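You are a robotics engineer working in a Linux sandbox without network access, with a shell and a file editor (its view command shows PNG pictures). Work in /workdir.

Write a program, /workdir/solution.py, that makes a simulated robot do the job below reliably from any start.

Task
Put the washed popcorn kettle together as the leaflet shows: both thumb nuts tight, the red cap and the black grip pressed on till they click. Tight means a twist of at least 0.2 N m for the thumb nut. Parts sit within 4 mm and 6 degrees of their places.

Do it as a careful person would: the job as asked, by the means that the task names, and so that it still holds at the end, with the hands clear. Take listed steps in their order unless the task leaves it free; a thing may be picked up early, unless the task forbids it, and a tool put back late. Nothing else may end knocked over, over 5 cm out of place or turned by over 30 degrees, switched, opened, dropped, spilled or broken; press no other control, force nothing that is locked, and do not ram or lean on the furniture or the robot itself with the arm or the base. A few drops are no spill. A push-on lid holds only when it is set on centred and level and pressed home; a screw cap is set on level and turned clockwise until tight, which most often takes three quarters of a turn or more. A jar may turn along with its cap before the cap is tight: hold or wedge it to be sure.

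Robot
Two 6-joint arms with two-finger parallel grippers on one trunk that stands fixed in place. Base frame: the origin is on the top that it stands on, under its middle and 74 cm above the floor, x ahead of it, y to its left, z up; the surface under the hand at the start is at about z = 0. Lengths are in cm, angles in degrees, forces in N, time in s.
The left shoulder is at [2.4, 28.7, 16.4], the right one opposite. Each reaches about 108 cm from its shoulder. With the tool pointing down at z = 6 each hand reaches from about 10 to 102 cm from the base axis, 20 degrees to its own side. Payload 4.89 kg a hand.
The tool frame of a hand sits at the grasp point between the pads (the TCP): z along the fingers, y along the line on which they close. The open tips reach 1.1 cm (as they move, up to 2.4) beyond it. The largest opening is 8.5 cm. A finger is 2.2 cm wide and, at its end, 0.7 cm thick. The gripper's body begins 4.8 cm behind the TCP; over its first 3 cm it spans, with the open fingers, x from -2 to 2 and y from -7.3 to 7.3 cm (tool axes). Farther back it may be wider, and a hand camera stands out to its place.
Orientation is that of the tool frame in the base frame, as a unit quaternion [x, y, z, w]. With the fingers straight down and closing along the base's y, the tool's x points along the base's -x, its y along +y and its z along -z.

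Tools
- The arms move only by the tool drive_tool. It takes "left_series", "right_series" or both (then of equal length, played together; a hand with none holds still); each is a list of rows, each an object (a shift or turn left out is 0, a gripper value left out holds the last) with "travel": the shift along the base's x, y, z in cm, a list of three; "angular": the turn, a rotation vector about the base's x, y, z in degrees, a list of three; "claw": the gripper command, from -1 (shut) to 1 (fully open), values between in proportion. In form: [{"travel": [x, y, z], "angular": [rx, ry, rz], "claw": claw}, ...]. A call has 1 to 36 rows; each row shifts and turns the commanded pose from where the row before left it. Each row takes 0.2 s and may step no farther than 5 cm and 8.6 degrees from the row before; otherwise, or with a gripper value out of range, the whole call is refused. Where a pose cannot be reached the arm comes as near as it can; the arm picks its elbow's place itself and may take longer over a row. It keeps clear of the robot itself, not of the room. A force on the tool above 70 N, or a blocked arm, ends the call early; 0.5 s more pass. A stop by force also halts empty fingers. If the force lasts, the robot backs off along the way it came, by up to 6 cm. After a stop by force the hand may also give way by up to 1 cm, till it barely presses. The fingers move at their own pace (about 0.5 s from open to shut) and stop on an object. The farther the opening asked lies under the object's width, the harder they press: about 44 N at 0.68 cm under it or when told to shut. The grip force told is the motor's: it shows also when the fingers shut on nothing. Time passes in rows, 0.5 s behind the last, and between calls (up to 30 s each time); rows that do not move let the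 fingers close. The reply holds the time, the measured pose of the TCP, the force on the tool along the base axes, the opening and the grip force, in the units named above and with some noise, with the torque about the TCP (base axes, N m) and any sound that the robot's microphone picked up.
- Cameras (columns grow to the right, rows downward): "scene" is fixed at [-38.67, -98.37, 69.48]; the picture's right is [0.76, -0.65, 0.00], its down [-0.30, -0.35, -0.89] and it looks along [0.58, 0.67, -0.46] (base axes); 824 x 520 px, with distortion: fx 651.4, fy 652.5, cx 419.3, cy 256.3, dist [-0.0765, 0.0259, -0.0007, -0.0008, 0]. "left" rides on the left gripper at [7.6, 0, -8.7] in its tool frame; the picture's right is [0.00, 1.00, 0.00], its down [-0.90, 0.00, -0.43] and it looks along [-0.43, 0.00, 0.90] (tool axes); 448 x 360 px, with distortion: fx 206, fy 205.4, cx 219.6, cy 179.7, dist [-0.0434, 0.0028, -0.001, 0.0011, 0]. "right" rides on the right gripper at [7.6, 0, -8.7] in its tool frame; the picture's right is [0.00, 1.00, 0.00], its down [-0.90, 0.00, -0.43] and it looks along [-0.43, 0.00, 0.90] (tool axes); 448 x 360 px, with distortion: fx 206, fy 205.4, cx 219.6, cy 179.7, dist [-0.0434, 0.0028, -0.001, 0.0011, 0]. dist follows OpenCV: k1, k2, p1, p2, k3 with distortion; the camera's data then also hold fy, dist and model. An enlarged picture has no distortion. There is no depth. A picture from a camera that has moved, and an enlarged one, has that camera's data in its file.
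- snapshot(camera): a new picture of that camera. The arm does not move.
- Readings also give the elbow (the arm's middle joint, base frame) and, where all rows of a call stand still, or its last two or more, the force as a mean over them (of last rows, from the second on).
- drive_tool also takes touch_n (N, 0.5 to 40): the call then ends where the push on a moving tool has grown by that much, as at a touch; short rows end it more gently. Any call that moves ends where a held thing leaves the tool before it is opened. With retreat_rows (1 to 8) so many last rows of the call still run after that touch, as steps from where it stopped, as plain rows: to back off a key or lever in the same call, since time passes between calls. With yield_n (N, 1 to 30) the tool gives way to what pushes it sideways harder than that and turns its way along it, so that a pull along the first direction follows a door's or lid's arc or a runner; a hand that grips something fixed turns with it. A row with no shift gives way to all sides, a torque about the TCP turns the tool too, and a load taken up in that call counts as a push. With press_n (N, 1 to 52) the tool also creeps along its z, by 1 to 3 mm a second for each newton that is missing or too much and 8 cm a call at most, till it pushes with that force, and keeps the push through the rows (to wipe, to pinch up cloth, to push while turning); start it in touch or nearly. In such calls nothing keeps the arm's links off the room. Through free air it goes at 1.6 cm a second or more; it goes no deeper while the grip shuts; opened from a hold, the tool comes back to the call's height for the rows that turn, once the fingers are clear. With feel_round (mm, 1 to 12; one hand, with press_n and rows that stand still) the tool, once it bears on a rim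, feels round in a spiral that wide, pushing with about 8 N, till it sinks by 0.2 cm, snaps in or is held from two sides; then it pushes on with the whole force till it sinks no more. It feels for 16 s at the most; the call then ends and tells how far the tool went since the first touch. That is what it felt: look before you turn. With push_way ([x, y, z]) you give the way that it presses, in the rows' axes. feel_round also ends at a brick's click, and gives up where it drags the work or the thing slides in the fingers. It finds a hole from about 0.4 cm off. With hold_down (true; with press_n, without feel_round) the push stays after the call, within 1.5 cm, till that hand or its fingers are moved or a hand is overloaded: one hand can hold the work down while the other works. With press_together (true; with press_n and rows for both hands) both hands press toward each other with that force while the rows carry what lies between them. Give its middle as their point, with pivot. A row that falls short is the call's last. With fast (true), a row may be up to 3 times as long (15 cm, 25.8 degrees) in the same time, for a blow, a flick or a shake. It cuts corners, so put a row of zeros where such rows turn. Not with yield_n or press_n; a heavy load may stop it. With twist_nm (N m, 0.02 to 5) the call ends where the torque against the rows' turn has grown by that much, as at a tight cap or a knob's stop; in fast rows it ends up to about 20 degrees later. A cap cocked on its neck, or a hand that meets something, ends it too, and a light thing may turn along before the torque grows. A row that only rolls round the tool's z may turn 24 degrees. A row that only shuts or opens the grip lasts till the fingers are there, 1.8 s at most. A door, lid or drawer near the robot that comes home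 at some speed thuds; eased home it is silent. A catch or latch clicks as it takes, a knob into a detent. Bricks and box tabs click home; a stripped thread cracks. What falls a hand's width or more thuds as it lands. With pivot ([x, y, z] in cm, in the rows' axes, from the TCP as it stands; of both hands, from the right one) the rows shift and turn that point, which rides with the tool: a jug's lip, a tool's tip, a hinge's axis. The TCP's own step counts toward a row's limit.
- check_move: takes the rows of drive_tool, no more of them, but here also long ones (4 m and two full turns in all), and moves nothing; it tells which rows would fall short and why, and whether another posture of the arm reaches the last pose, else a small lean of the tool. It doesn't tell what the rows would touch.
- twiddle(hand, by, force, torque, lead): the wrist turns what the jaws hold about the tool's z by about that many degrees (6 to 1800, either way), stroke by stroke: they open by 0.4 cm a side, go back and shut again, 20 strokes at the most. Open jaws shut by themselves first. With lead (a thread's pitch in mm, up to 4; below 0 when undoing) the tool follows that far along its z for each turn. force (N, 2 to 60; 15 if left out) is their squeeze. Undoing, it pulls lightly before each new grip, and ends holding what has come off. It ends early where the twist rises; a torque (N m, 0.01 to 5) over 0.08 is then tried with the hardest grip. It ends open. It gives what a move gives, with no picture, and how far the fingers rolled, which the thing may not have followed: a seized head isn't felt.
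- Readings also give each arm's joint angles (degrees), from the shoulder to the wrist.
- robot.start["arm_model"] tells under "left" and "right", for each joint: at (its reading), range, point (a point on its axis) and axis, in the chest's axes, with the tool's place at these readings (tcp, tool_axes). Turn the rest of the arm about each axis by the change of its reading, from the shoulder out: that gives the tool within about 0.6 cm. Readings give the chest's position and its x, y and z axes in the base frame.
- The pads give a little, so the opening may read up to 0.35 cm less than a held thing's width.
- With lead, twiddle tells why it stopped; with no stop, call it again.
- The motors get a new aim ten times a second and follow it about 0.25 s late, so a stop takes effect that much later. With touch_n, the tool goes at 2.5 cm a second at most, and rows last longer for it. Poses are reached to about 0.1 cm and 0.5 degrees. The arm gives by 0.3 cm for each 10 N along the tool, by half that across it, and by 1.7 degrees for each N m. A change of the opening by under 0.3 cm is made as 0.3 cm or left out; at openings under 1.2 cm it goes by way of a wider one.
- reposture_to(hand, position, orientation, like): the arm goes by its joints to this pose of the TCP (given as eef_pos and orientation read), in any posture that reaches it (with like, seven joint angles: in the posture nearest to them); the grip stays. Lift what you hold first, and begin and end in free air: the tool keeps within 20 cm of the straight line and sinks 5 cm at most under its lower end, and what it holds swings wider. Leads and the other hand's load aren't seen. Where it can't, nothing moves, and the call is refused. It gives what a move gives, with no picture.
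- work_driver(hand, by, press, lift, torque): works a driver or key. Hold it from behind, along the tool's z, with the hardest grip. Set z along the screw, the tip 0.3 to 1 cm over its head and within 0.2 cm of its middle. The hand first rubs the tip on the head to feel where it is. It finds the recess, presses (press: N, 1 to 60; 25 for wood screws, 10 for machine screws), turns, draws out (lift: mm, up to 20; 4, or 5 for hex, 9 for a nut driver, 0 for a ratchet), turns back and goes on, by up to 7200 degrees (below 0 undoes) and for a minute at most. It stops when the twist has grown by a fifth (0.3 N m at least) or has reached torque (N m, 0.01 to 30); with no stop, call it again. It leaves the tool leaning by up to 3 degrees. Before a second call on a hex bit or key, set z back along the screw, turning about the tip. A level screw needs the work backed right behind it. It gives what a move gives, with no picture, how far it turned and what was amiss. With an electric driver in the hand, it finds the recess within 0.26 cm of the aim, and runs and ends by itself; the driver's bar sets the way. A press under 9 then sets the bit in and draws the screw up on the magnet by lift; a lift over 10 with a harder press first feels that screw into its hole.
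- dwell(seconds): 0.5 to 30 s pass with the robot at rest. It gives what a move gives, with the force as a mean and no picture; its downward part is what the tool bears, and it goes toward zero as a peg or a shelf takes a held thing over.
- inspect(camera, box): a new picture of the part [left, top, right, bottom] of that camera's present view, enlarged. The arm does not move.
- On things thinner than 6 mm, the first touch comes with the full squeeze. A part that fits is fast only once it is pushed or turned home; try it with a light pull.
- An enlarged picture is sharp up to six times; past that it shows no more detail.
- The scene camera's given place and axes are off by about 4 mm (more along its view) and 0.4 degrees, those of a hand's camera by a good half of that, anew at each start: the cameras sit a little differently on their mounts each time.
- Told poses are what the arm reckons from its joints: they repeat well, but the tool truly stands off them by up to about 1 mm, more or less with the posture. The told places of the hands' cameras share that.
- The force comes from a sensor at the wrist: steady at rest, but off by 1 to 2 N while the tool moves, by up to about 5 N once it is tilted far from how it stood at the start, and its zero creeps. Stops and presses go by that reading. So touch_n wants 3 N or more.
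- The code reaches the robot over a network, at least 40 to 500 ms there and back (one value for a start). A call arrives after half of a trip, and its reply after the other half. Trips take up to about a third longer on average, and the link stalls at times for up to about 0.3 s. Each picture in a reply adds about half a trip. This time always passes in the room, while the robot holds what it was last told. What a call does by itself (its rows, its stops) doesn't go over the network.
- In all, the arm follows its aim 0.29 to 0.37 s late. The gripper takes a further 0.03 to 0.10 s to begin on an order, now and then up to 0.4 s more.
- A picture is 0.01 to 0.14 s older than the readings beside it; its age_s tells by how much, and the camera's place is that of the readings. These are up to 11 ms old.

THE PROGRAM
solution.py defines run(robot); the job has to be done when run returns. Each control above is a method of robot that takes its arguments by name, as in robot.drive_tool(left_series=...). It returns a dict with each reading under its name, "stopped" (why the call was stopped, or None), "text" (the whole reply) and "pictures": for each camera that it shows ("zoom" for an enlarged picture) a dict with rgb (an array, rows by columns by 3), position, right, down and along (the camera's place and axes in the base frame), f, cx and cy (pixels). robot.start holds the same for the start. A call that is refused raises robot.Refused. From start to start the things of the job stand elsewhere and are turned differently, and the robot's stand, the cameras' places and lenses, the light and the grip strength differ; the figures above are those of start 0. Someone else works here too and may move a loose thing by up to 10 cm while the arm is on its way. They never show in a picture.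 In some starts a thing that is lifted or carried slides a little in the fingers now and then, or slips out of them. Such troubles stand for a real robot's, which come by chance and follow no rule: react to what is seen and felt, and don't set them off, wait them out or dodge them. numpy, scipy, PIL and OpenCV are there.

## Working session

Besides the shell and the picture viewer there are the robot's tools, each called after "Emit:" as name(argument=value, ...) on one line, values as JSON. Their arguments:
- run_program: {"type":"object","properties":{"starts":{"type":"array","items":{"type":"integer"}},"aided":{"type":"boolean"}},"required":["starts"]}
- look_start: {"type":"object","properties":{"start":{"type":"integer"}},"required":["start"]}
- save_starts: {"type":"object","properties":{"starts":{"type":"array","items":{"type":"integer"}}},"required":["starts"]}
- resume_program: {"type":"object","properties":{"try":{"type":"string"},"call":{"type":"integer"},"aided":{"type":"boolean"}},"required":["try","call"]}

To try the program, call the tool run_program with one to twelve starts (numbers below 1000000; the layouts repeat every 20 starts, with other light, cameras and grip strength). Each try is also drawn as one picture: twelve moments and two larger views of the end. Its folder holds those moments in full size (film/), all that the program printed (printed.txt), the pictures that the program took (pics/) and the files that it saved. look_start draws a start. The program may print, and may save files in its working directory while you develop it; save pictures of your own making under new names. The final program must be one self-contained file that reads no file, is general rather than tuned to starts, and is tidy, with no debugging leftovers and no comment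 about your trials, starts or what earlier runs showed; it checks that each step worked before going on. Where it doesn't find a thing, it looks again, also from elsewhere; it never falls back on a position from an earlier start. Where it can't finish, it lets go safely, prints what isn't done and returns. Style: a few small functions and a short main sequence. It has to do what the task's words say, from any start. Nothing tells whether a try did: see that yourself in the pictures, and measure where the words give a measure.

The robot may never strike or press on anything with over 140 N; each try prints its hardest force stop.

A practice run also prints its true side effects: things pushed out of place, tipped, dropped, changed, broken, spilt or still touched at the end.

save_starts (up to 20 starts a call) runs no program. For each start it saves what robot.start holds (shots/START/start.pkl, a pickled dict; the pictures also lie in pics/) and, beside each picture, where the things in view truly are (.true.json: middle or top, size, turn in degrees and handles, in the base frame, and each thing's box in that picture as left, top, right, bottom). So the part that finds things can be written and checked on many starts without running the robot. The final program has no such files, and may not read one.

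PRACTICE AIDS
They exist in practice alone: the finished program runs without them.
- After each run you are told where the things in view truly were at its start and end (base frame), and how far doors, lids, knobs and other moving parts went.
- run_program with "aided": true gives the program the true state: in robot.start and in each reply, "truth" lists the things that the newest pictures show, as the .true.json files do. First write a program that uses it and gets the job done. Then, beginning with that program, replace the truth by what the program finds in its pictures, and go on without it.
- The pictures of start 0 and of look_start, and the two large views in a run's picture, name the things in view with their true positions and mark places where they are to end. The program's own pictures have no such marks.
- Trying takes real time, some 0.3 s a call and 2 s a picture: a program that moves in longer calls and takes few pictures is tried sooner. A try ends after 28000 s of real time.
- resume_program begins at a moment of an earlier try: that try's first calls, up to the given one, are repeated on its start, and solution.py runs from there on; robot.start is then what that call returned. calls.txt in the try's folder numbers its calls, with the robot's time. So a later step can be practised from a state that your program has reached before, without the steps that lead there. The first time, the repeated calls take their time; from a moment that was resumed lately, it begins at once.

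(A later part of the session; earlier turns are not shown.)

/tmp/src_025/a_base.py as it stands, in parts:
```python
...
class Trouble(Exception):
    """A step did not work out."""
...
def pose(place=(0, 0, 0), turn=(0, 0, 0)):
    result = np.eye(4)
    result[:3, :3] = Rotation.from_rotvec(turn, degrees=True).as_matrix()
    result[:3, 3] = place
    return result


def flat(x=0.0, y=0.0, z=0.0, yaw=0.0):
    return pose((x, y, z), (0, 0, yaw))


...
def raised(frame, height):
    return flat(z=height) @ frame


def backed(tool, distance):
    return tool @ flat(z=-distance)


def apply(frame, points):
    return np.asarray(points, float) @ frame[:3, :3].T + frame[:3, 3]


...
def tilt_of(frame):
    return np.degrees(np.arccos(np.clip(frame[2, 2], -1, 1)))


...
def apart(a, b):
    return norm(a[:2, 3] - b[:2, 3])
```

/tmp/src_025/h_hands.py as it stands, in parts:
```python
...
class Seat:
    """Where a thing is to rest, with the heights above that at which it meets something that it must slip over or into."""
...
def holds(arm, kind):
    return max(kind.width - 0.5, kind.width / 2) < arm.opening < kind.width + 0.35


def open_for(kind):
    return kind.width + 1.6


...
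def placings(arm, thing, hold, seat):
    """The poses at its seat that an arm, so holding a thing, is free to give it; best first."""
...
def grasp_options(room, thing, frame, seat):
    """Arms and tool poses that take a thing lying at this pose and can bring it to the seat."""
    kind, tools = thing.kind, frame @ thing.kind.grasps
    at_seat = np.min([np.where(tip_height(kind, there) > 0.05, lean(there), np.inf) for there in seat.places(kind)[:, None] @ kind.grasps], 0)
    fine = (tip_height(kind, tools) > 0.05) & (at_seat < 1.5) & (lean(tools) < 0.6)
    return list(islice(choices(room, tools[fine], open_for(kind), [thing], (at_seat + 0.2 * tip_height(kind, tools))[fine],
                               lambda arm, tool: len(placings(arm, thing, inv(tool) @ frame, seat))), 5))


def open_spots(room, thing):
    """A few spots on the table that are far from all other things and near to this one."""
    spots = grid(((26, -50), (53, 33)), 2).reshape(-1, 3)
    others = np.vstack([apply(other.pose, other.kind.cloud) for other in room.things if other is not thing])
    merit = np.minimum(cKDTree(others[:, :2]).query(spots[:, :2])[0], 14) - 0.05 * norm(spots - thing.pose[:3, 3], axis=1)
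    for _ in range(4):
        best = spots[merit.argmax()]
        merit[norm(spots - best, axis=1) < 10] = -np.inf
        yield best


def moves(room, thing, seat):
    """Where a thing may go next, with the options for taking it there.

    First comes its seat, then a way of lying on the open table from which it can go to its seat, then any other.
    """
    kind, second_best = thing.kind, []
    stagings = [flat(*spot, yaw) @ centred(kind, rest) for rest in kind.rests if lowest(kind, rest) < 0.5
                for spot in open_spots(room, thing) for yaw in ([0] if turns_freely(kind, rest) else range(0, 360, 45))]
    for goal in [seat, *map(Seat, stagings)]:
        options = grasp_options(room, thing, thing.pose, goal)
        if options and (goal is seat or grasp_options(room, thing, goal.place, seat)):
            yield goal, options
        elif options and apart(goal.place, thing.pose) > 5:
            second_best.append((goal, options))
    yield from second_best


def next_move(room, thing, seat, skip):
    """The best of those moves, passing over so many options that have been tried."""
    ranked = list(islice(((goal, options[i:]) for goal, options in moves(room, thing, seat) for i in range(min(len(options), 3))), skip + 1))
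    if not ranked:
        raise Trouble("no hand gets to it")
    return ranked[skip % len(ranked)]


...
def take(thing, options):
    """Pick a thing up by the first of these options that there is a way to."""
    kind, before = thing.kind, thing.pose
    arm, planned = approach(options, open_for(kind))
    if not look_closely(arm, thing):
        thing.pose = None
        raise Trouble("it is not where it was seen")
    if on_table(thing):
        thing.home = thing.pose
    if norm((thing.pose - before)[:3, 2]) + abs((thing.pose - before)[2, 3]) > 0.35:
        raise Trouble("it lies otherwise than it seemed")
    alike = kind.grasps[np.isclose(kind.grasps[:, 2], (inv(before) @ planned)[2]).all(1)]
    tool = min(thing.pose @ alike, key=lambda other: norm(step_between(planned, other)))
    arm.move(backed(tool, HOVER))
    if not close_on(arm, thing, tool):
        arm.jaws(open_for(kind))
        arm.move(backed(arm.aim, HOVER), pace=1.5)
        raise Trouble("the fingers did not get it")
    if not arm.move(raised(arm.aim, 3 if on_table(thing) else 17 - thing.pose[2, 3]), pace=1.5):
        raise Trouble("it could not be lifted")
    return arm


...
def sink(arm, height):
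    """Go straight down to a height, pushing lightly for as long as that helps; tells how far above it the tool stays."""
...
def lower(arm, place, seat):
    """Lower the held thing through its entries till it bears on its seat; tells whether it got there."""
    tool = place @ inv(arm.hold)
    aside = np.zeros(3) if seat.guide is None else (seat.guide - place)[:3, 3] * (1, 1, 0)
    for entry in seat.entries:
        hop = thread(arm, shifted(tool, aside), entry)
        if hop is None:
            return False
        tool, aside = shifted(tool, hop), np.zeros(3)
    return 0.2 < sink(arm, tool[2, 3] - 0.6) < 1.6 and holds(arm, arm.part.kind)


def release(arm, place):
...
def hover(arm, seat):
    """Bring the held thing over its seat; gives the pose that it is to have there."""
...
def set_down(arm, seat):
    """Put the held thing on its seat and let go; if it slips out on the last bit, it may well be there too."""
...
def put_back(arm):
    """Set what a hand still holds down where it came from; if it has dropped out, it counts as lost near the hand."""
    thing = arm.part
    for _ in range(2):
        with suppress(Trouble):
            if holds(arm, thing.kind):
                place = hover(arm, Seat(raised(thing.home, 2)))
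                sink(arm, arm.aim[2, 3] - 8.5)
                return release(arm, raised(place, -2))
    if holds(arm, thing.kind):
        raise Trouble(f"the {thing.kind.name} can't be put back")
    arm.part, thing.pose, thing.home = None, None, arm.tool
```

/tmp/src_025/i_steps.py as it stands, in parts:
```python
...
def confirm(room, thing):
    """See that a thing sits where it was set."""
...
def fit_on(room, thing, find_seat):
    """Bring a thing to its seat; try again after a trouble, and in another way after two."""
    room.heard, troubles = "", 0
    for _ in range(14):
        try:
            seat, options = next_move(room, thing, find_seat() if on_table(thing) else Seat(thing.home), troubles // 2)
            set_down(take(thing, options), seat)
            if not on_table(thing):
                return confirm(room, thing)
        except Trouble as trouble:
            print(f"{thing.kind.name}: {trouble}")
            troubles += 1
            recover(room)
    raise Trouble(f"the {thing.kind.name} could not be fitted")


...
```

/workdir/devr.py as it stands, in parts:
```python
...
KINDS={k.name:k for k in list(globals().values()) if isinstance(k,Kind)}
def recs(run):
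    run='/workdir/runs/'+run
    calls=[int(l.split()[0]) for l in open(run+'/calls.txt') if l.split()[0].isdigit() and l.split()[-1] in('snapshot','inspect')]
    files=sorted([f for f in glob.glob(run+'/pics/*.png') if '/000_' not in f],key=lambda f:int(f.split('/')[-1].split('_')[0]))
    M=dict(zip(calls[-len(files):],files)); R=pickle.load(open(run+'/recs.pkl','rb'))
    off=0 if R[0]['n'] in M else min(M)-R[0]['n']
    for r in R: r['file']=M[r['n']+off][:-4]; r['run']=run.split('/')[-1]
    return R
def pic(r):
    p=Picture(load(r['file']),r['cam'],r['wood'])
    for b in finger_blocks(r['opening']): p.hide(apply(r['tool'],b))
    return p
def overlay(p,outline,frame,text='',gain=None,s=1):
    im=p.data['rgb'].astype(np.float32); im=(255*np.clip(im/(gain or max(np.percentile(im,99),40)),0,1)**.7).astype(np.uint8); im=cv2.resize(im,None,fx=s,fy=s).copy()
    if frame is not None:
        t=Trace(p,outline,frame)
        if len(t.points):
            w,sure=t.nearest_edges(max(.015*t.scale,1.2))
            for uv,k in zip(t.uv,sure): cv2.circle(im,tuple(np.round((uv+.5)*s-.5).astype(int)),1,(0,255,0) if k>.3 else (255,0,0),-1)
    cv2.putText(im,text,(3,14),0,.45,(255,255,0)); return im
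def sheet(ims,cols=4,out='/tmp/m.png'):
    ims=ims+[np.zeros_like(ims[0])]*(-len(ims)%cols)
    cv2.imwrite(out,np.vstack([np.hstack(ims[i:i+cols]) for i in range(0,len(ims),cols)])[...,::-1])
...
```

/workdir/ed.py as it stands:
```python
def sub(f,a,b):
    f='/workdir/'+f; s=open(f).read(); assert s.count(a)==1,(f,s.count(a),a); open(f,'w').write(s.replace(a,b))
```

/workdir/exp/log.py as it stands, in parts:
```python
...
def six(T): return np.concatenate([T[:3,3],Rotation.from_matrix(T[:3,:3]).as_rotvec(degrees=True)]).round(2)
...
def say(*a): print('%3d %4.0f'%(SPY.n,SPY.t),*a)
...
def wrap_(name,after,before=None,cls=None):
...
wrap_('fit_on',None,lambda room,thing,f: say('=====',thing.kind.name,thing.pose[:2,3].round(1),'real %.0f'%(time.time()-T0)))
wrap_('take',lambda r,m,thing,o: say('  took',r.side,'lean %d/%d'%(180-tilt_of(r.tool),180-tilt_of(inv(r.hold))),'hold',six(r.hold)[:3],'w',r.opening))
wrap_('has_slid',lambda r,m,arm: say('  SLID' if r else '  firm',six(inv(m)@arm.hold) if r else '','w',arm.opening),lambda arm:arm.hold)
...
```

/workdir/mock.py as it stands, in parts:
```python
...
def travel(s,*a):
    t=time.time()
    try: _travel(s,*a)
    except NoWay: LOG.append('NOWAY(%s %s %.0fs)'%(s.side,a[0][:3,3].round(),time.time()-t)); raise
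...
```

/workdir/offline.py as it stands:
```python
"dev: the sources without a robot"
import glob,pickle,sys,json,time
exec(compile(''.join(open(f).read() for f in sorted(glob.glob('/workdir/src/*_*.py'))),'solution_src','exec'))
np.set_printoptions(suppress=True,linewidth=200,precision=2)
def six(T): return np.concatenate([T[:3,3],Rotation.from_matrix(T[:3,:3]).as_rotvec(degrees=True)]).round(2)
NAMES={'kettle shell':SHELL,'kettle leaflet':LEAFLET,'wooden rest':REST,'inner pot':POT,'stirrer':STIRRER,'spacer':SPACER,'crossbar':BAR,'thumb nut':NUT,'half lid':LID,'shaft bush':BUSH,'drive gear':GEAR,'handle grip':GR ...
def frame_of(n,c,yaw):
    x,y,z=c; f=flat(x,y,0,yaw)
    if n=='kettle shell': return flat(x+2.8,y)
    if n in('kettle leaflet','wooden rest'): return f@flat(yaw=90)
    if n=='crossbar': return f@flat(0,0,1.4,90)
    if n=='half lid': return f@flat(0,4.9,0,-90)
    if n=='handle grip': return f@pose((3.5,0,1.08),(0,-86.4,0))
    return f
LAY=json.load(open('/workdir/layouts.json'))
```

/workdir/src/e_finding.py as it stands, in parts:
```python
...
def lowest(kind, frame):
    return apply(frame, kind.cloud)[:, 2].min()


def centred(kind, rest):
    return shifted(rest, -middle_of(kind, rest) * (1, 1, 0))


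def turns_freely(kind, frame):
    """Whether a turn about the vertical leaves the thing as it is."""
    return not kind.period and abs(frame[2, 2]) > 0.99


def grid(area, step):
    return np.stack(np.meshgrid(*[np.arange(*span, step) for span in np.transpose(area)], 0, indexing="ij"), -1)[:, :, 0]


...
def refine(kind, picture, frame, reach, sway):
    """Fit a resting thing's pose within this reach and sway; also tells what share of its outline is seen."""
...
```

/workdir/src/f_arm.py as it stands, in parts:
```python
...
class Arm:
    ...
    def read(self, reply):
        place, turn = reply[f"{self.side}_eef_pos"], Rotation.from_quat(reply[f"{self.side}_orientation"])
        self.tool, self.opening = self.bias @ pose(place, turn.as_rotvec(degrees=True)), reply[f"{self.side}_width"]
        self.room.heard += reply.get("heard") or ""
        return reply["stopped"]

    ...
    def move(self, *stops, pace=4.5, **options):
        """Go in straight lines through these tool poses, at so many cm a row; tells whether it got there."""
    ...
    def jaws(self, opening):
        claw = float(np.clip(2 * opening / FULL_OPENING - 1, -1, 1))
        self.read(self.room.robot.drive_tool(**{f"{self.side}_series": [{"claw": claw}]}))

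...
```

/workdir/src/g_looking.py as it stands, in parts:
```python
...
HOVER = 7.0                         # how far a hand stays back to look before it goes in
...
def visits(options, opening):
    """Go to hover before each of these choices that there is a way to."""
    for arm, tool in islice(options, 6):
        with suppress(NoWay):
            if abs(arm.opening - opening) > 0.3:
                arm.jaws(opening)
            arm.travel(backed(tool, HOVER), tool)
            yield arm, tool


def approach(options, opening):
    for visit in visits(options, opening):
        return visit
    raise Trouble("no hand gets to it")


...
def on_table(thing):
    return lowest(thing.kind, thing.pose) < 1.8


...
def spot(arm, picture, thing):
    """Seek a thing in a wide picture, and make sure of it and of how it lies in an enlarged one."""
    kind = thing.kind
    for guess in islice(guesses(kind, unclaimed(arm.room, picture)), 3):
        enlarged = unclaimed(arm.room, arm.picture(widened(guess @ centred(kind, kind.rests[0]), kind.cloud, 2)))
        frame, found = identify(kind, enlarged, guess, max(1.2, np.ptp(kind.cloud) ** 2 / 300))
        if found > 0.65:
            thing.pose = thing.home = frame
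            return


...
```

```bash
cd /workdir && python3 - <<'E'
from ed import sub
sub('src/g_looking.py',"max(1.2, np.ptp(kind.cloud) ** 2 / 300))","max(1.2, np.ptp(kind.cloud) / 6.5))")
E
cat > /tmp/cmp2.py <<'E'
exec(open('/workdir/devr.py').read())
for run in sorted(glob.glob('runs/02[45]_start*')):
    out=[]
    for r in recs(run[5:]):
        k=KINDS[r['kind']]
        if r['tag']!='refine' or r['reach']<1.15 or np.ptp(k.cloud)<8: continue
        p=pic(r); f,found=refine(k,p,r['start'],np.ptp(k.cloud)/6.5,180)
        out.append('%s %.2f>%.2f%s'%(k.name[:6],r['found'],found,'' if apart(f,r['frame'])<.2 else ' MOVED %.1f'%apart(f,r['frame'])))
    print(run[5:],', '.join(out))
E
python3 /tmp/cmp2.py
```

```text
024_start63 shell 0.75>0.78, leafle 0.82>0.88, crossb 1.00>1.00, stirre 0.96>0.96, black  0.23>0.24, black  0.21>0.22 MOVED 2.2, black  0.34>0.34, black  0.47>0.47, half l 0.91>0.91, half l 0.89>0.89, black  0.40>0.31 MOVED 0.9, black  0.30>0.33 MOVED 1.4, black  0.22>0.23 MOVED 1.6, black  0.22>0.25 MOVED 1.3, inner  0.98>0.98, black  0.81>0.81, black  0.34>0.34, inner  0.98>0.98
024_start64 shell 0.90>0.90, leafle 0.84>0.81, crossb 1.00>1.00, stirre 0.96>0.96, half l 0.93>0.93, half l 0.87>0.87, black  0.41>0.41, black  0.97>0.98, inner  0.95>0.95, half l 0.93>0.93
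024_start65 shell 0.93>0.93, leafle 0.80>0.82, crossb 1.00>1.00, stirre 0.96>0.96, black  0.25>0.28 MOVED 0.5, black  0.30>0.31 MOVED 0.9, half l 0.90>0.90, half l 0.92>0.88, black  0.31>0.28 MOVED 1.1, black  0.28>0.31 MOVED 2.2, black  0.20>0.22 MOVED 1.1, black  0.23>0.19, inner  1.00>1.00, black  0.38>0.38, black  0.90>0.90
024_start66 shell 0.91>0.90, leafle 0.91>0.77, crossb 1.00>1.00, stirre 0.96>0.96, black  0.42>0.43, black  0.54>0.52, black  0.26>0.27, black  0.31>0.31, half l 0.93>0.93, half l 0.83>0.83, black  0.34>0.34, black  0.69>0.69, inner  0.97>0.97
024_start67 shell 0.77>0.77, leafle 0.90>0.87, crossb 1.00>1.00, half l 0.21>0.20, half l 0.20>0.20, stirre 0.96>0.96, black  0.31>0.31, black  0.31>0.30, black  0.32>0.32, black  0.31>0.34, half l 0.94>0.94, half l 0.88>0.88, black  0.21>0.16 MOVED 0.9, black  0.28>0.24 MOVED 0.5, black  0.27>0.18 MOVED 0.8, black  0.30>0.29 MOVED 0.2, inner  0.95>0.95, black  0.29>0.29, black  0.72>0.72
024_start68 shell 0.74>0.77, leafle 0.82>0.83, crossb 1.00>1.00, half l 0.21>0.19, half l 0.21>0.20, stirre 0.92>0.92, black  0.39>0.42 MOVED 0.2, black  0.49>0.46 MOVED 0.3, black  0.32>0.32, black  0.30>0.30, half l 0.93>0.93, half l 0.88>0.87, black  0.18>0.18 MOVED 2.5, black  0.23>0.19, black  0.35>0.31 MOVED 0.8, black  0.31>0.34 MOVED 0.3, inner  0.99>0.99, black  0.97>0.97, black  0.43>0.44
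025_start69 shell 0.78>0.73, leafle 0.87>0.85, shell 1.00>0.90, crossb 1.00>1.00, crossb 0.66>0.67 MOVED 0.7, half l 0.17>0.20 MOVED 0.2, half l 0.20>0.19, stirre 0.78>0.79, black  0.31>0.32, black  0.30>0.30, black  0.32>0.32, black  0.29>0.34, half l 0.78>0.79, half l 0.89>0.88, black  0.16>0.15 MOVED 2.8, black  0.23>0.19, black  0.22>0.26 MOVED 1.9, black  0.29>0.29, black  0.08>0.07, black  0.07>0.06, inner  0.96>0.96, black  0.36>0.36, black  0.91>0.91, crossb 1.00>1.00, crossb 0.66>0.66, crossb 0.63>0.63, crossb 1.00>1.00
025_start70 shell 0.90>0.90, leafle 0.80>0.81, shell 0.97>0.88, crossb 1.00>1.00, crossb 0.68>0.68, half l 0.78>0.78, stirre 0.95>0.95, black  0.40>0.38 MOVED 1.0, black  0.37>0.41, half l 0.92>0.91, black  0.44>0.42, black  0.88>0.88, inner  0.99>0.99, inner  1.00>1.00
025_start71 shell 0.76>0.70, leafle 0.87>0.86, shell 0.97>0.97, crossb 1.00>1.00, crossb 0.66>0.66, half l 0.90>0.90, half l 0.20>0.21, stirre 0.97>0.97, black  0.31>0.31, black  0.47>0.47, black  0.32>0.32, black  0.29>0.34, black  0.24>0.24, black  0.27>0.28 MOVED 2.4, half l 0.93>0.93, black  0.18>0.16 MOVED 2.5, black  0.28>0.18 MOVED 1.4, black  0.59>0.59, black  0.29>0.30, black  0.31>0.28, black  0.26>0.30, inner  0.95>0.95, black  0.38>0.37, black  0.69>0.69
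025_start72 shell 0.33>0.87 MOVED 2.3, shell 0.28>0.30 MOVED 4.6, leafle 0.64>0.81 MOVED 3.9, leafle 0.72>0.57 MOVED 4.7, shell 0.93>0.93, shell 0.95>0.87, crossb 1.00>1.00, crossb 0.66>0.68 MOVED 0.6, half l 0.41>0.45 MOVED 1.5, half l 0.50>0.45 MOVED 1.1, stirre 0.91>0.92, black  0.43>0.45, black  0.50>0.48, black  0.22>0.21, black  0.21>0.21, black  0.43>0.45, black  0.54>0.55, half l 0.96>0.96, half l 0.94>0.94, black  0.17>0.16 MOVED 2.5, black  0.27>0.20, black  0.21>0.22, black  0.16>0.16, inner  0.95>0.95, black  0.74>0.74, black  0.33>0.33, inner  0.97>0.97
```

```bash
cd /workdir && cat mock.py mock2.py exp/flip.py; grep -n -B14 "fingers did not get" runs/025_start*/printed.txt | cut -c1-200 | sed 's/runs.025_start//; s/printed.txt//' | head -70
```

```text
"dev: kinematic dry run"
exec(open('/workdir/offline.py').read())
class Mock:
    class Refused(Exception): pass
    def __init__(s):
        s.T={'left':pointing((54,15.3,36.3)),'right':pointing((58.7,-41.8,29.5))}; s.w={'left':8.52,'right':8.52}; s.t=0
        p=pickle.load(open('/workdir/runs/007_start21/survey.pkl','rb'))[0]['pictures']; s.start=dict(s.rep(),pictures=p)
    def rep(s,**k):
        r=dict(stopped=None,text='every row is in reach'); r.update(k)
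        for a,T in s.T.items(): r.update({a+'_eef_pos':T[:3,3],a+'_orientation':Rotation.from_matrix(T[:3,:3]).as_quat(),a+'_width':s.w[a]})
        return r
    def check_move(s,**k):
        assert len(list(k.values())[0])<=36; return s.rep()
    def drive_tool(s,**k):
        for a in s.T:
            for row in k.get(a+'_series',[]):
                s.t+=.2
                if 'claw' in row: s.w[a]=4.26*(row['claw']+1)
                else:
                    assert norm(row['travel'])<=5 and norm(row['angular'])<=8.6
                    s.T[a]=stepped(s.T[a],np.array(row['travel']),row['angular'])
        s.t+=.8
        return s.rep(heard='snap' if 'press_n' in k else None)
    def twiddle(s,hand,**k): s.T[hand]=raised(s.T[hand],-.55); return s.rep(stopped='torque asked for')
def look_closely(arm,thing): return True
def has_slid(arm): return False
def close_on(arm,thing,tool):
    arm.move(tool); arm.jaws(thing.kind.width); arm.part,arm.hold=thing,inv(arm.tool)@thing.pose
    LOG.append('%s:%s%d/%d'%(thing.kind.name.split()[-1][:4],arm.side[0],180-tilt_of(tool),180-tilt_of(inv(arm.hold)))); return True
def lower(arm,place,seat): arm.move(place@inv(arm.hold)); return True
def sink(arm,h): arm.move(raised(arm.aim,h+.6-arm.aim[2,3])); return .6
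_travel=Arm.travel
def travel(s,*a):
    t=time.time()
    try: _travel(s,*a)
    except NoWay: LOG.append('NOWAY(%s %s %.0fs)'%(s.side,a[0][:3,3].round(),time.time()-t)); raise
Arm.travel=travel
def find(room,things,views=OVERVIEWS):
    for side,tool in views:
        with suppress(NoWay): next(a for a in room.arms if a.side==side).travel(tool)
def survey(room,shell,leaflet,bar):
    for a in room.arms: a.move(raised(a.aim,max(42-a.aim[2,3],0)))
    for a in room.arms: a.travel(a.park)
    for t in LAYOUT:
        if t['name']=='wooden rest': room.things.append(Thing(REST))
        for th in room.things:
            if th.pose is None and th.kind is NAMES.get(t['name']):
                th.pose=th.home=frame_of(t['name'],t['c'],rng.uniform(0,360) if th.kind is GRIP else t['yaw']); break
    room.wall=shell.pose[1,3]+64
    find(room,[])
    for a in room.arms[::-1]:
        for yaw in (0,90,-90,180):
            with suppress(NoWay): a.travel(pointing((*shell.pose[:2,3],17),yaw))
if __name__=='__main__':
  for n in sys.argv[1:]:
    LAYOUT=LAY[str(int(n)%20)]; LOG=[]; rng=np.random.default_rng(int(n)); t0=time.time(); r=Mock(); run(r)
    print(n,'cpu %.0f robot %.0f'%(time.time()-t0,r.t),' '.join(LOG),flush=True)
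"dev: planning after random drops"
exec(open('/workdir/mock.py').read().split("if __name__")[0])
def sight(room,thing): return True
rng=np.random.default_rng(int(sys.argv[1]))
for n in map(int,sys.argv[2:]):
    LAYOUT=LAY[str(n%20)]; LOG=[]; room=Room(Mock()); marks,steps=steps_for(room)
    _f=find; find=lambda *a:None; Arm.travel=lambda s,g,*a:s.move(g); survey(room,*marks)
    room.things[-1].pose=flat(*marks[2].pose[:2,3],0,yaw_of(marks[2].pose))
    for a in room.arms: a.travel(a.park)
    for thing,find_seat,_ in steps:
        seat=find_seat(); k=thing.kind; start=thing.pose
        if len(k.rests)>1:
          for rep in range(2):
            others=cKDTree(np.vstack([STAND]+[apply(o.pose,o.kind.cloud) for o in room.things if o is not thing]))
            while True:
                u=rng.uniform(0,1); xy=start[:2,3]*(1-u)+u*seat.place[:2,3]+rng.normal(0,7,2)
                rest=k.rests[rng.integers(1,len(k.rests))]
                if k is GEAR: rest=k.rests[2]
                thing.pose=flat(*xy,0,rng.uniform(0,360))@centred(k,rest)
                if others.query(apply(thing.pose,k.cloud))[0].min()>.3 and norm(xy-seat.place[:2,3])>9 and norm(xy-(6,-42))>10 and xy[1]>marks[0].pose[1,3]-62 and xy[0]<marks[1].pose[0,3]-11: break
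            out='%d %-10s %s tilt %3.0f yaw %4.0f:'%(n,k.name,xy.round(),tilt_of(thing.pose),yaw_of(thing.pose@pose(turn=(0,-90,0))) if 30<tilt_of(thing.pose)<100 else 0); t0=time.time()
            for i in range(5):
                try: goal,opts=next_move(room,thing,seat,0)
                except Trouble as e: out+=' FAIL'; break
                arm,tool=opts[0]; hold=inv(tool)@thing.pose; place=placings(arm,thing,hold,goal)[0]
                out+=' %s%d/%d(%d)'%(arm.side[0],round(180-tilt_of(tool)),round(180-tilt_of(place@inv(hold))),len(opts))
                if goal is seat: out+=' SEAT'; break
                out+='->%s t%d'%(place[:2,3].round(),round(tilt_of(place))); thing.pose=goal.place
            else: out+=' LOOP'
            print(out,'%.0fs'%(time.time()-t0),flush=True)
        thing.pose=seat.place
RNG=np.random.default_rng()
def mess(room,thing,rest):
    spots=list(open_spots(room,thing))
    goals=[Seat(flat(*s,yaw)@centred(thing.kind,rest)) for s in spots[:2] for yaw in RNG.permutation(np.arange(0,360,45))]
    say('##### MESS',thing.kind.name,'to tilt %.0f'%tilt_of(rest))
    for i in range(6):
        try:
            goal=next((g for g in goals if grasp_options(room,thing,thing.pose,g)),goals[0])
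            seat,options=next_move(room,thing,goal,i//3)
            set_down(take(thing,options),seat)
            if seat is goal: break
        except Trouble as e:
            say('mess:',e); recover(room)
    thing.pose=None; recover(room); say('##### MESSED tilt %.0f'%tilt_of(thing.pose))
TODO={SPACER:[1,1],NUT:[3,1],BUSH:[1],GEAR:[2],CAP:[2],BAR:[1]}
_fit_on=fit_on
def fit_on(room,thing,find_seat):
    if TODO.get(thing.kind): mess(room,thing,thing.kind.rests[TODO[thing.kind].pop(0)])
    _fit_on(room,thing,find_seat)
    pickle.dump(RECS,open('recs.pkl','wb'))
def screw_down(room,nut): return True
_press_home=press_home
def press_home(room,thing):
    r=_press_home(room,thing)
    if thing.kind is CAP:
        room.heard=''; say('##### TIP TEST'); _press_home(room,next(t for t in room.things if t.kind is GRIP)); room.heard='snap'
    return r
69/-222-381  516    see r thumb nut 0.39 at [ 22.51 -38.82   1.5 ] yaw 179.5 tilt 180 n 160 d [-0.05  0.03] -0.0 
69/-223-386  523    shut 0.86 w 2.56 [-0.04 -0.05  0.    0.    0.   -0.  ]
69/-224-386  523    free 0.86 w 2.56 [ 0.01  0.03  0.07  0.86 -0.19  0.  ]
69/-225-387  524   took right lean 44/44 hold [-0.87 -0.03  2.79] w 2.56
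69/-226-390  529    free 0.88 w 2.56 [-0.03  0.04  0.06  0.09  0.16  0.  ]
69/-227-390  529   firm  w 2.56
69/-228-393  537     sink 0.55 [ 27.31 -29.34   2.59] F [-0.3, -0.2, -0.3] calls 3
69/-229-393  537   lower True part-seat [ 0.04 -0.01 -0.05]
69/-230-399  548    see r thumb nut 0.60 at [ 25.59 -27.35   1.28] yaw 138.3 tilt 90 n 166 d [0.12 0.12] 3.3 true-c [-0.2  0.1  0. ] yaw -135.0 tilt 90
69/-231-399  548    see r thumb nut 0.43 at [ 26.52 -28.28   0.  ] yaw 135.0 tilt 0 n 117 d [ 0.3  -0.06] 0.0 
69/-232-399  548    see r thumb nut 0.54 at [ 26.77 -27.6    0.4 ] yaw 62.4 tilt 42 n 121 d [1.05 0.12] -72.6 true-c [-0.2  0.3  0.1] yaw -135.0 tilt 90
69/-233-399  548    see r thumb nut 0.58 at [ 25.62 -27.32   1.28] yaw 134.2 tilt 90 n 165 d [-0.07  0.36] -0.8 true-c [-0.1  0.2  0. ] yaw -135.0 tilt 90
69/-234-399  548    see r thumb nut 0.51 at [ 26.64 -28.44   1.5 ] yaw -45.0 tilt 180 n 162 d [ 0.43 -0.23] 0.0 true-c [-0.4  0.5  0.5] yaw -135.0 tilt 90
69/-235-407  558    shut 0.17 w 0.0 [-0.    0.02  0.15 -0.17 -0.   -0.  ]
69/:236:409  561   ! take Trouble the fingers did not get it
69/:237:409  561 mess: the fingers did not get it
69/-238-412  562    see r thumb nut 0.64 at [ 25.85 -27.98   1.28] yaw 153.4 tilt 90 n 166 d [ 0.25 -0.63] 15.1 true-c [-0.2  0.1  0. ] yaw -115.0 tilt 90
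69/-239-412  562    see r thumb nut 0.47 at [ 27.03 -28.55   0.  ] yaw 138.3 tilt 0 n 119 d [ 0.64 -0.5 ] -0.0 
69/-240-412  562    see r thumb nut 0.50 at [ 26.62 -29.07   0.4 ] yaw -122.5 tilt 42 n 121 d [ 0.76 -1.48] 99.2 
69/-241-412  562    see r thumb nut 0.62 at [ 25.8  -28.07   1.28] yaw 158.7 tilt 90 n 165 d [-0.01 -0.52] 20.4 true-c [-0.1  0.1  0. ] yaw -115.0 tilt 90
69/-242-412  562    see r thumb nut 0.44 at [ 26.95 -28.79   1.5 ] yaw -41.7 tilt 180 n 163 d [ 0.58 -0.75] 0.0 
69/:243:416  568   ! take Trouble the fingers did not get it
69/:244:416  568 mess: the fingers did not get it
--
72/-206-369  529    shut 0.81 w 1.63 [ 0.   -0.06 -0.02  0.13 -0.    0.  ]
72/-207-369  529    free 0.97 w 1.63 [-0.32 -0.   -0.2  -0.19  1.45  0.  ]
72/-208-370  530   took right lean 0/89 hold [-1.25  0.01  1.87] w 1.63
72/-209-372  536   STOPPED drive_tool stopped in row 20 (right hand): the arm was blocked; the commanded pose is now the measured one
72/-210-372  536   ! travel Trouble the right arm was stopped on its way
72/-211-spacer: the right arm was stopped on its way
72/-212-372  536   >> put_back
72/-213-376  553     sink 2.86 [ 25.55 -20.46   4.06] F [0.3, -0.3, -0.5] calls 2
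72/-214-382  560    see r stud 0.98 at [34.96 -7.39 -0.  ] yaw -0.1 tilt 0 n 48 d [ 0.   -0.01] -0.0 
72/-215-382  560   >> STAGING [ 26.8 -20. ] tilt 90 -> 90
72/-216-386  565    see r spacer 0.86 at [ 26.79 -19.6    0.9 ] yaw -91.1 tilt 90 n 108 d [0.05 0.39] -2.5 true-c [ 0.  -0.  -0.1] yaw 89.0 tilt 90
72/-217-386  565    see r spacer 0.39 at [ 25.97 -19.58   0.  ] yaw -88.6 tilt 0 n 106 d [0.04 0.42] -0.0 
72/-218-386  565    see r spacer 0.84 at [ 26.79 -19.59   0.9 ] yaw -1.0 tilt 90 n 108 d [0.84 1.21] 87.6 true-c [ 0.  -0.  -0.1] yaw 89.0 tilt 90
72/-219-394  577    shut 0.00 w 0.0 [0. 0. 0. 0. 0. 0.]
72/:220:396  580   ! take Trouble the fingers did not get it
72/:221:spacer: the fingers did not get it
```

```bash
cd /workdir && sed -n 221,234p runs/025_start72/printed.txt | cut -c1-180; sed -n 245,262p runs/025_start69/printed.txt | cut -c1-180; python3 - <<'E'
exec(open('/workdir/devr.py').read())
R=[r for r in recs('025_start72') if r['n'] in (386,394)][::3]+[r for r in recs('025_start69') if r['n'] in (399,407,412)][::5]
R2=[r for r in recs('025_start69') if r['n'] in (407,412)][:2]
sheet([cv2.resize(overlay(pic(r),KINDS[r['kind']].outline,r['frame'],'%s %d %.2f'%(r['run'],r['n'],r['found'])),(448,360)) for r in R[:3]+R2],3)
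E
```

```text
spacer: the fingers did not get it
400  584    see r stud 0.98 at [34.98 -7.41 -0.  ] yaw -0.1 tilt 0 n 48 d [ 0.02 -0.02] -0.0 
406  604   travel l [ 19. -19.   8.] lean 45 18s
407  604    see l spacer 0.08 at [ 27.21 -19.48   0.9 ] yaw -52.9 tilt 90 n 108 d [0.42 0.12] 38.2 
407  604    see l spacer 0.17 at [ 26.85 -19.     0.  ] yaw -91.1 tilt 0 n 108 d [0.86 0.58] -0.0 
407  604    see l spacer 0.19 at [ 26.41 -17.98   0.9 ] yaw 89.7 tilt 90 n 54 d [0.43 2.4 ] -179.2 
407  604   ! take Trouble it is not where it was seen
spacer: it is not where it was seen
407  604   >> find
411  617   travel l [42. 36. 46.] lean 0 11s
413  622   travel r [ 38. -28.  24.] lean 49 16s
415  622    see r spacer 0.32 at [ 22.45 -27.22   0.  ] yaw -0.5 tilt 0 n 107 d [0.2  0.03] -0.0 
415  622    see r spacer 0.98 at [ 22.86 -26.42   0.9 ] yaw 45.0 tilt 90 n 109 d [-0.19  0.84] 45.5 true-c [ 0.  -0.  -0.1] yaw -44.0 tilt 90
419  627    see r stud 0.98 at [35.   -7.39 -0.  ] yaw -0.1 tilt 0 n 48 d [ 0.04 -0.01] -0.0 
416  568   >> STAGING [ 26.53 -27.47] tilt 90 -> 90
419  576    see r thumb nut 0.64 at [ 25.84 -28.1    1.28] yaw 158.0 tilt 90 n 165 d [-0.01 -0.12] 4.5 true-c [-0.2  0.1  0. ] yaw -115.0 tilt 90
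419  576    see r thumb nut 0.41 at [ 27.07 -28.56   0.  ] yaw 153.4 tilt 0 n 118 d [ 0.39 -0.1 ] 0.0 
419  576    see r thumb nut 0.49 at [ 26.27 -28.27   0.4 ] yaw 158.7 tilt 42 n 121 d [ 0.22 -0.13] 5.2 
419  576    see r thumb nut 0.68 at [ 25.87 -28.     1.28] yaw 152.8 tilt 90 n 166 d [-0.12  0.11] -0.6 true-c [-0.2  0.1  0. ] yaw -115.0 tilt 90
419  576    see r thumb nut 0.46 at [ 27.13 -28.78   1.5 ] yaw -26.6 tilt 180 n 162 d [ 0.47 -0.34] 0.0 
427  586    shut 0.62 w 2.52 [ 0.   -0.05  0.   -1.36  0.   -0.  ]
427  586    free 0.64 w 2.52 [-0.    0.01  0.02  1.14 -2.37  0.01]
428  588   took right lean 0/89 hold [1.13 0.03 1.53] w 2.52
431  594    free 0.71 w 2.52 [-0.04  0.01 -0.06  1.08 -0.72 -0.  ]
431  594   SLID [-0.04  0.02 -0.07  1.08 -0.72  0.03] w 2.52
434  595    free 0.74 w 2.52 [-0.01  0.01  0.04  0.29 -0.07  0.  ]
434  595   firm  w 2.52
436  601     sink 0.59 [ 25.89 -28.61   2.8 ] F [0.1, 0.3, 0.0] calls 2
436  601   lower True part-seat [-0.08 -0.03 -0.01]
442  610    see r thumb nut 0.67 at [ 26.5  -27.75   1.28] yaw 44.8 tilt 90 n 160 d [-0.03 -0.28] -0.2 true-c [0.3 0.3 0. ] yaw 137.0 tilt 90
442  610    see r thumb nut 0.43 at [ 26.52 -27.76   0.  ] yaw 45.0 tilt 0 n 122 d [0.74 0.46] 0.0 
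442  610    see r thumb nut 0.42 at [ 25.89 -27.69   0.4 ] yaw -164.8 tilt 42 n 120 d [-0.39  0.04] 150.2 
```

View /tmp/m.png

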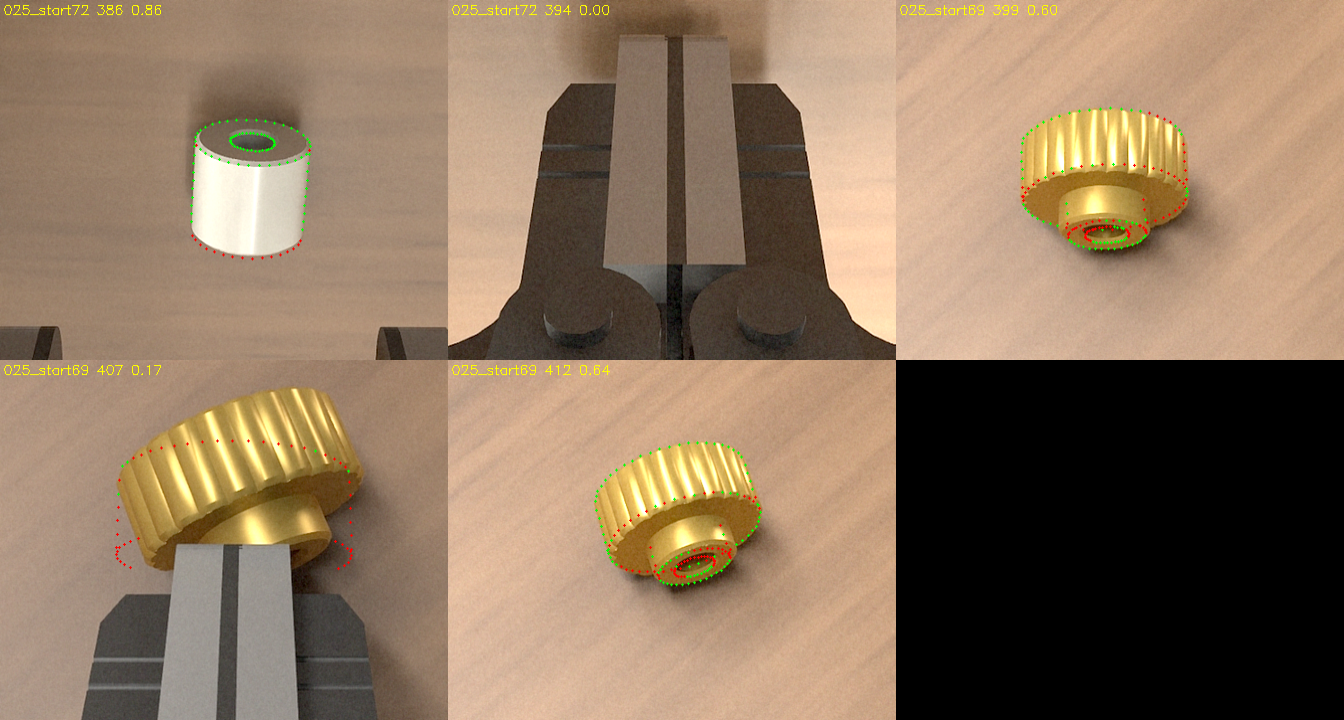

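```bash
cd /workdir && python3 - <<'E'
from ed import sub
sub('src/h_hands.py','''def moves(room, thing, seat):
    """Where a thing may go next, with the options for taking it there.

    First comes its seat, then a way of lying on the open table from which it can go to its seat, then any other.
    """
    kind, second_best = thing.kind, []
    stagings = [flat(*spot, yaw) @ centred(kind, rest) for rest in kind.rests if lowest(kind, rest) < 0.5
                for spot in open_spots(room, thing) for yaw in ([0] if turns_freely(kind, rest) else range(0, 360, 45))]
    for goal in [seat, *map(Seat, stagings)]:
        options = grasp_options(room, thing, thing.pose, goal)
        if options and (goal is seat or grasp_options(room, thing, goal.place, seat)):
            yield goal, options
        elif options and apart(goal.place, thing.pose) > 5:
            second_best.append((goal, options))
    yield from second_best


def next_move(room, thing, seat, skip):
    """The best of those moves, passing over so many options that have been tried."""
    ranked = list(islice(((goal, options[i:]) for goal, options in moves(room, thing, seat) for i in range(min(len(options), 3))), skip + 1))
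    if not ranked:
        raise Trouble("no hand gets to it")
    return ranked[skip % len(ranked)]
''','''def moves(room, thing, seat):
    """Options for taking a thing, each with where it is to go.

    First comes its seat, then a way of lying on the open table from which it can go to its seat, then any other.
    """
    kind, second_best = thing.kind, []
    stagings = [flat(*spot, yaw) @ centred(kind, rest) for rest in kind.rests if lowest(kind, rest) < 0.5
                for spot in open_spots(room, thing) for yaw in ([0] if turns_freely(kind, rest) else range(0, 360, 45))]
    for goal in [seat, *map(Seat, stagings)]:
        options = [(*option, goal) for option in grasp_options(room, thing, thing.pose, goal)]
        if options and (goal is seat or grasp_options(room, thing, goal.place, seat)):
            yield from options
        else:
            second_best += options
    yield from second_best


def passing_over(options, count):
    """The same options, with the first so many put last."""
    first = list(islice(options, count))
    yield from options
    yield from first
''')
sub('src/h_hands.py','''lambda arm, tool: len(placings(arm, thing, inv(tool) @ frame, seat))), 5))''','''lambda arm, tool: len(placings(arm, thing, inv(tool) @ frame, seat))), 3))''')
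sub('src/h_hands.py','''    """A few spots on the table that are far from all other things and near to this one."""
    spots = grid(((26, -50), (53, 33)), 2).reshape(-1, 3)
    others = np.vstack([apply(other.pose, other.kind.cloud) for other in room.things if other is not thing])
    merit = np.minimum(cKDTree(others[:, :2]).query(spots[:, :2])[0], 14) - 0.05 * norm(spots - thing.pose[:3, 3], axis=1)
''','''    """A few other spots on the table that are far from all other things and near to this one."""
    spots = grid(((26, -50), (53, 33)), 2).reshape(-1, 3)
    others = np.vstack([apply(other.pose, other.kind.cloud) for other in room.things if other is not thing])
    way = norm(spots - thing.pose[:3, 3], axis=1)
    merit = np.minimum(cKDTree(others[:, :2]).query(spots[:, :2])[0], 14) - np.where(way > 4, 0.05 * way, np.inf)
''')
sub('src/h_hands.py','''    """Pick a thing up by the first of these options that there is a way to."""
    kind, before = thing.kind, thing.pose
    arm, planned = approach(options, open_for(kind))
''','''    """Pick a thing up by the first of these options that there is a way to; gives the arm and where it is to go."""
    kind, before = thing.kind, thing.pose
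    arm, planned, goal = approach(options, open_for(kind))
''')
sub('src/h_hands.py','''        raise Trouble("it could not be lifted")
    return arm
''','''        raise Trouble("it could not be lifted")
    return arm, goal
''')
sub('src/h_hands.py','''    tool = place @ inv(arm.hold)
    aside =''','''    tool = place @ inv(arm.hold)
    if not seat.entries:
        arm.move(raised(tool, 0.1), pace=0.25, touch_n=5)
        return True
    aside =''')
sub('src/h_hands.py','''    """Lower the held thing through its entries till it bears on its seat; tells whether it got there."""''','''    """Lower the held thing onto the table, or through its entries till it bears on its seat; tells whether it got there."""''')
sub('src/h_hands.py','''    for _ in range(2):
        with suppress(Trouble):
            if holds(arm, thing.kind):
                place = hover(arm, Seat(raised(thing.home, 2)))
                sink(arm, arm.aim[2, 3] - 8.5)
                return release(arm, raised(place, -2))
''','''    for leeway in (0, 1, 3):
        with suppress(Trouble):
            if holds(arm, thing.kind):
                place = raised(hover(arm, Seat(raised(thing.home, leeway))), -leeway)
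                lower(arm, place, Seat(place))
                return release(arm, place)
''')
sub('src/g_looking.py','''    for arm, tool in islice(options, 6):
        with suppress(NoWay):
            if abs(arm.opening - opening) > 0.3:
                arm.jaws(opening)
            arm.travel(backed(tool, HOVER), tool)
            yield arm, tool
''','''    for option in islice(options, 12):
        arm, tool = option[:2]
        with suppress(NoWay):
            if abs(arm.opening - opening) > 0.3:
                arm.jaws(opening)
            arm.travel(backed(tool, HOVER), tool)
            yield option
''')
sub('src/g_looking.py','''    """Go to hover before each of these choices that there is a way to."""''','''    """Go to hover before each of these options (an arm, a tool pose, ...) that there is a way to."""''')
sub('src/i_steps.py','''            seat, options = next_move(room, thing, find_seat() if on_table(thing) else Seat(thing.home), troubles // 2)
            set_down(take(thing, options), seat)
            if not on_table(thing):
                return confirm(room, thing)
''','''            seat = find_seat() if on_table(thing) else Seat(thing.home)
            set_down(*take(thing, passing_over(moves(room, thing, seat), troubles // 2)))
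            if not on_table(thing):
                return confirm(room, thing)
            troubles = 0
''')
sub('exp/log.py',"wrap_('take',lambda r,m,thing,o: say('  took',r.side,'lean %d/%d'%(180-tilt_of(r.tool),180-tilt_of(inv(r.hold))),'hold',six(r.hold)[:3],'w',r.opening))",
"def _take(r,m,thing,o):\n    r,goal=r; say('  took',r.side,'lean %d/%d'%(180-tilt_of(r.tool),180-tilt_of(inv(r.hold))),'hold',six(r.hold)[:3],'w',r.opening)\n    if not goal.entries: say('  >> STAGING',goal.place[:2,3],'tilt %.0f -> %.0f'%(tilt_of(thing.pose),tilt_of(goal.place)))\nwrap_('take',_take)")
import re
s=open('exp/log.py').read(); s=re.sub(r"wrap_\('next_move'.*\n","",s); open('exp/log.py','w').write(s)
sub('mock2.py',"""                try: goal,opts=next_move(room,thing,seat,0)
                except Trouble as e: out+=' FAIL'; break
                arm,tool=opts[0]; hold""","""                try: arm,tool,goal=next(moves(room,thing,seat)); opts=[0]
                except StopIteration as e: out+=' FAIL'; break
                hold""")
sub('exp/flip.py',"""            seat,options=next_move(room,thing,goal,i//3)
            set_down(take(thing,options),seat)
""","""            arm,seat=take(thing,passing_over(moves(room,thing,goal),i//3))
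            set_down(arm,seat)
""")
E
(python3 mock.py 0 1 2 3 4 5 6 7 8 9 > /tmp/a.txt &  python3 mock.py 10 11 12 13 14 15 16 17 18 19 > /tmp/b.txt; wait); cat /tmp/a.txt /tmp/b.txt | cut -c1-260
```

```text
thumb nut: no hand gets to it
thumb nut: no hand gets to it
thumb nut: no hand gets to it
thumb nut: no hand gets to it
thumb nut: no hand gets to it
thumb nut: no hand gets to it
thumb nut: no hand gets to it
thumb nut: no hand gets to it
thumb nut: no hand gets to it
thumb nut: no hand gets to it
thumb nut: no hand gets to it
thumb nut: no hand gets to it
thumb nut: no hand gets to it
thumb nut: no hand gets to it
Stopped: the thumb nut could not be fitted. Not done: thumb nut, half lid, half lid, shaft bush, drive gear, black grip, red cap.
0 cpu 188 robot 297 pot:r0/0 stir:r15/14 spac:r14/15 spac:r15/14 cros:r0/0 nut:r15/15
The kettle is put together.
1 cpu 19 robot 542 pot:l0/0 stir:r15/14 spac:r14/14 spac:r14/14 cros:r0/0 nut:r0/0 nut:l29/29 lid:l30/30 lid:l0/0 bush:r14/14 gear:l15/14 grip:l41/45 cap:r30/29
The kettle is put together.
2 cpu 23 robot 564 pot:l0/0 stir:r14/15 spac:l15/14 spac:r0/0 cros:r0/0 nut:r14/14 nut:r15/14 lid:l0/0 lid:l0/0 bush:r30/29 gear:r15/14 grip:l18/75 cap:r15/14
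The kettle is put together.
3 cpu 18 robot 550 pot:l0/0 stir:r15/14 spac:r29/30 spac:r30/29 cros:r0/0 nut:r0/0 nut:r14/14 lid:l15/15 lid:l0/0 bush:r30/29 gear:r15/15 grip:r26/60 cap:r15/14
The kettle is put together.
4 cpu 19 robot 533 pot:l0/0 stir:r15/14 spac:r0/0 spac:r0/0 cros:r19/19 nut:r45/44 nut:r15/14 lid:l30/29 lid:l0/0 bush:r15/14 gear:l15/14 grip:l18/75 cap:r15/14
The kettle is put together.
5 cpu 20 robot 563 pot:r0/0 stir:r30/29 spac:r0/0 spac:r15/14 cros:r0/0 nut:r15/14 nut:r14/14 lid:l30/29 lid:l0/0 bush:r15/14 gear:l0/0 grip:r15/90 grip:l18/75 cap:l15/14
half lid: there is no way to its seat
half lid: there is no way to its seat
half lid: there is no way to its seat
half lid: there is no way to its seat
half lid: there is no way to its seat
half lid: there is no way to its seat
half lid: there is no way to its seat
half lid: there is no way to its seat
half lid: there is no way to its seat
half lid: there is no way to its seat
half lid: there is no way to its seat
half lid: there is no way to its seat
half lid: there is no way to its seat
half lid: there is no way to its seat
Stopped: the half lid could not be fitted. Not done: half lid, shaft bush, drive gear, black grip, red cap.
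6 cpu 117 robot 729 pot:l0/0 stir:r15/14 spac:r14/14 spac:r0/0 cros:r20/20 nut:r0/0 nut:r15/14 lid:l0/0 lid:r15/14 NOWAY(right [31. -7. 19.] 4s) lid:r15/14 NOWAY(right [31. -7. 19.] 4s) NOWAY(right [-1. 16. 10.] 5s) NOWAY(right [-1. 16. 10.] 5s) lid:r15/14 NOW
The kettle is put together.
7 cpu 20 robot 531 pot:l0/0 stir:r15/14 spac:r15/15 spac:r30/29 cros:r0/0 nut:r0/0 nut:r15/14 lid:l29/29 lid:l0/0 bush:l0/0 gear:l15/14 grip:l18/75 cap:r0/0
The kettle is put together.
8 cpu 19 robot 532 pot:l0/0 stir:r14/15 spac:r15/14 spac:r0/0 cros:r19/20 nut:r30/29 nut:l0/0 lid:l15/14 lid:l0/0 bush:r0/0 gear:r15/14 grip:l41/45 cap:r0/0
The kettle is put together.
9 cpu 18 robot 532 pot:l0/0 stir:r15/14 spac:r15/14 spac:r15/14 cros:r0/0 nut:r30/29 nut:l15/14 lid:l14/15 lid:l0/0 bush:r0/0 gear:l15/14 grip:l11/74 cap:r15/14
spacer: no hand gets to it
spacer: no hand gets to it
spacer: no hand gets to it
spacer: no hand gets to it
spacer: no hand gets to it
spacer: no hand gets to it
spacer: no hand gets to it
spacer: no hand gets to it
spacer: no hand gets to it
spacer: no hand gets to it
spacer: no hand gets to it
spacer: no hand gets to it
spacer: no hand gets to it
spacer: no hand gets to it
Stopped: the spacer could not be fitted. Not done: spacer, crossbar, thumb nut, thumb nut, half lid, half lid, shaft bush, drive gear, black grip, red cap.
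10 cpu 47 robot 222 pot:l0/0 stir:r15/14 spac:r15/14
black grip: no hand gets to it
black grip: no hand gets to it
black grip: no hand gets to it
black grip: no hand gets to it
black grip: no hand gets to it
black grip: no hand gets to it
black grip: no hand gets to it
black grip: no hand gets to it
black grip: no hand gets to it
black grip: no hand gets to it
black grip: no hand gets to it
black grip: no hand gets to it
black grip: no hand gets to it
black grip: no hand gets to it
Stopped: the black grip could not be fitted. Not done: black grip, red cap.
11 cpu 40 robot 441 pot:l0/0 stir:r15/14 spac:r0/0 spac:r15/14 cros:r0/0 nut:r30/30 nut:l0/0 lid:l15/14 lid:l0/0 bush:r14/15 gear:l15/14
The kettle is put together.
12 cpu 22 robot 544 pot:l0/0 stir:r15/14 spac:r15/14 spac:r0/0 cros:r0/0 nut:r14/14 nut:r15/14 lid:l30/30 lid:l0/0 bush:r0/0 gear:r14/15 grip:l41/45 cap:r29/30
shaft bush: no hand gets to it
shaft bush: no hand gets to it
shaft bush: no hand gets to it
shaft bush: no hand gets to it
shaft bush: no hand gets to it
shaft bush: no hand gets to it
shaft bush: no hand gets to it
shaft bush: no hand gets to it
shaft bush: no hand gets to it
shaft bush: no hand gets to it
shaft bush: no hand gets to it
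shaft bush: no hand gets to it
shaft bush: no hand gets to it
shaft bush: no hand gets to it
Stopped: the shaft bush could not be fitted. Not done: shaft bush, drive gear, black grip, red cap.
13 cpu 44 robot 381 pot:r0/0 stir:r15/14 spac:r0/0 spac:r15/14 cros:r0/0 nut:r15/14 nut:r0/0 lid:l30/30 lid:l0/0
The kettle is put together.
14 cpu 19 robot 537 pot:r0/0 stir:r15/14 spac:r15/15 spac:r30/29 cros:r0/0 nut:r15/14 nut:r15/14 lid:l45/45 lid:r0/0 bush:r30/29 gear:l14/14 grip:l18/75 cap:r15/14
The kettle is put together.
15 cpu 16 robot 525 pot:l0/0 stir:r15/14 spac:r14/15 spac:r45/44 cros:r0/0 nut:r45/44 nut:r15/15 lid:l15/14 lid:l15/15 bush:r15/14 gear:l0/0 grip:l18/75 cap:l15/14
The kettle is put together.
16 cpu 20 robot 555 pot:l0/0 stir:r15/14 spac:l14/15 spac:r0/0 cros:r0/0 nut:r0/0 nut:r0/0 lid:l15/14 lid:l0/0 bush:r14/15 gear:r0/0 grip:l41/45 cap:l0/0
The kettle is put together.
17 cpu 19 robot 552 pot:l0/0 stir:r15/15 spac:r0/0 spac:r15/14 cros:r0/0 nut:r15/14 nut:l30/29 lid:l14/14 lid:l0/0 bush:l45/44 gear:r30/29 grip:l11/74 cap:r15/15
The kettle is put together.
18 cpu 20 robot 544 pot:l0/0 stir:r15/14 spac:r0/0 spac:r0/0 cros:r0/0 nut:r15/14 nut:r15/14 lid:l14/15 lid:l0/0 bush:r15/14 gear:r15/14 grip:l41/45 cap:l30/29
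The kettle is put together.
19 cpu 17 robot 528 pot:l0/0 stir:r15/14 spac:r14/15 spac:r0/0 cros:r0/0 nut:r15/14 nut:r0/0 lid:l15/14 lid:l0/0 bush:r30/29 gear:r15/14 grip:l41/45 cap:r30/29
```

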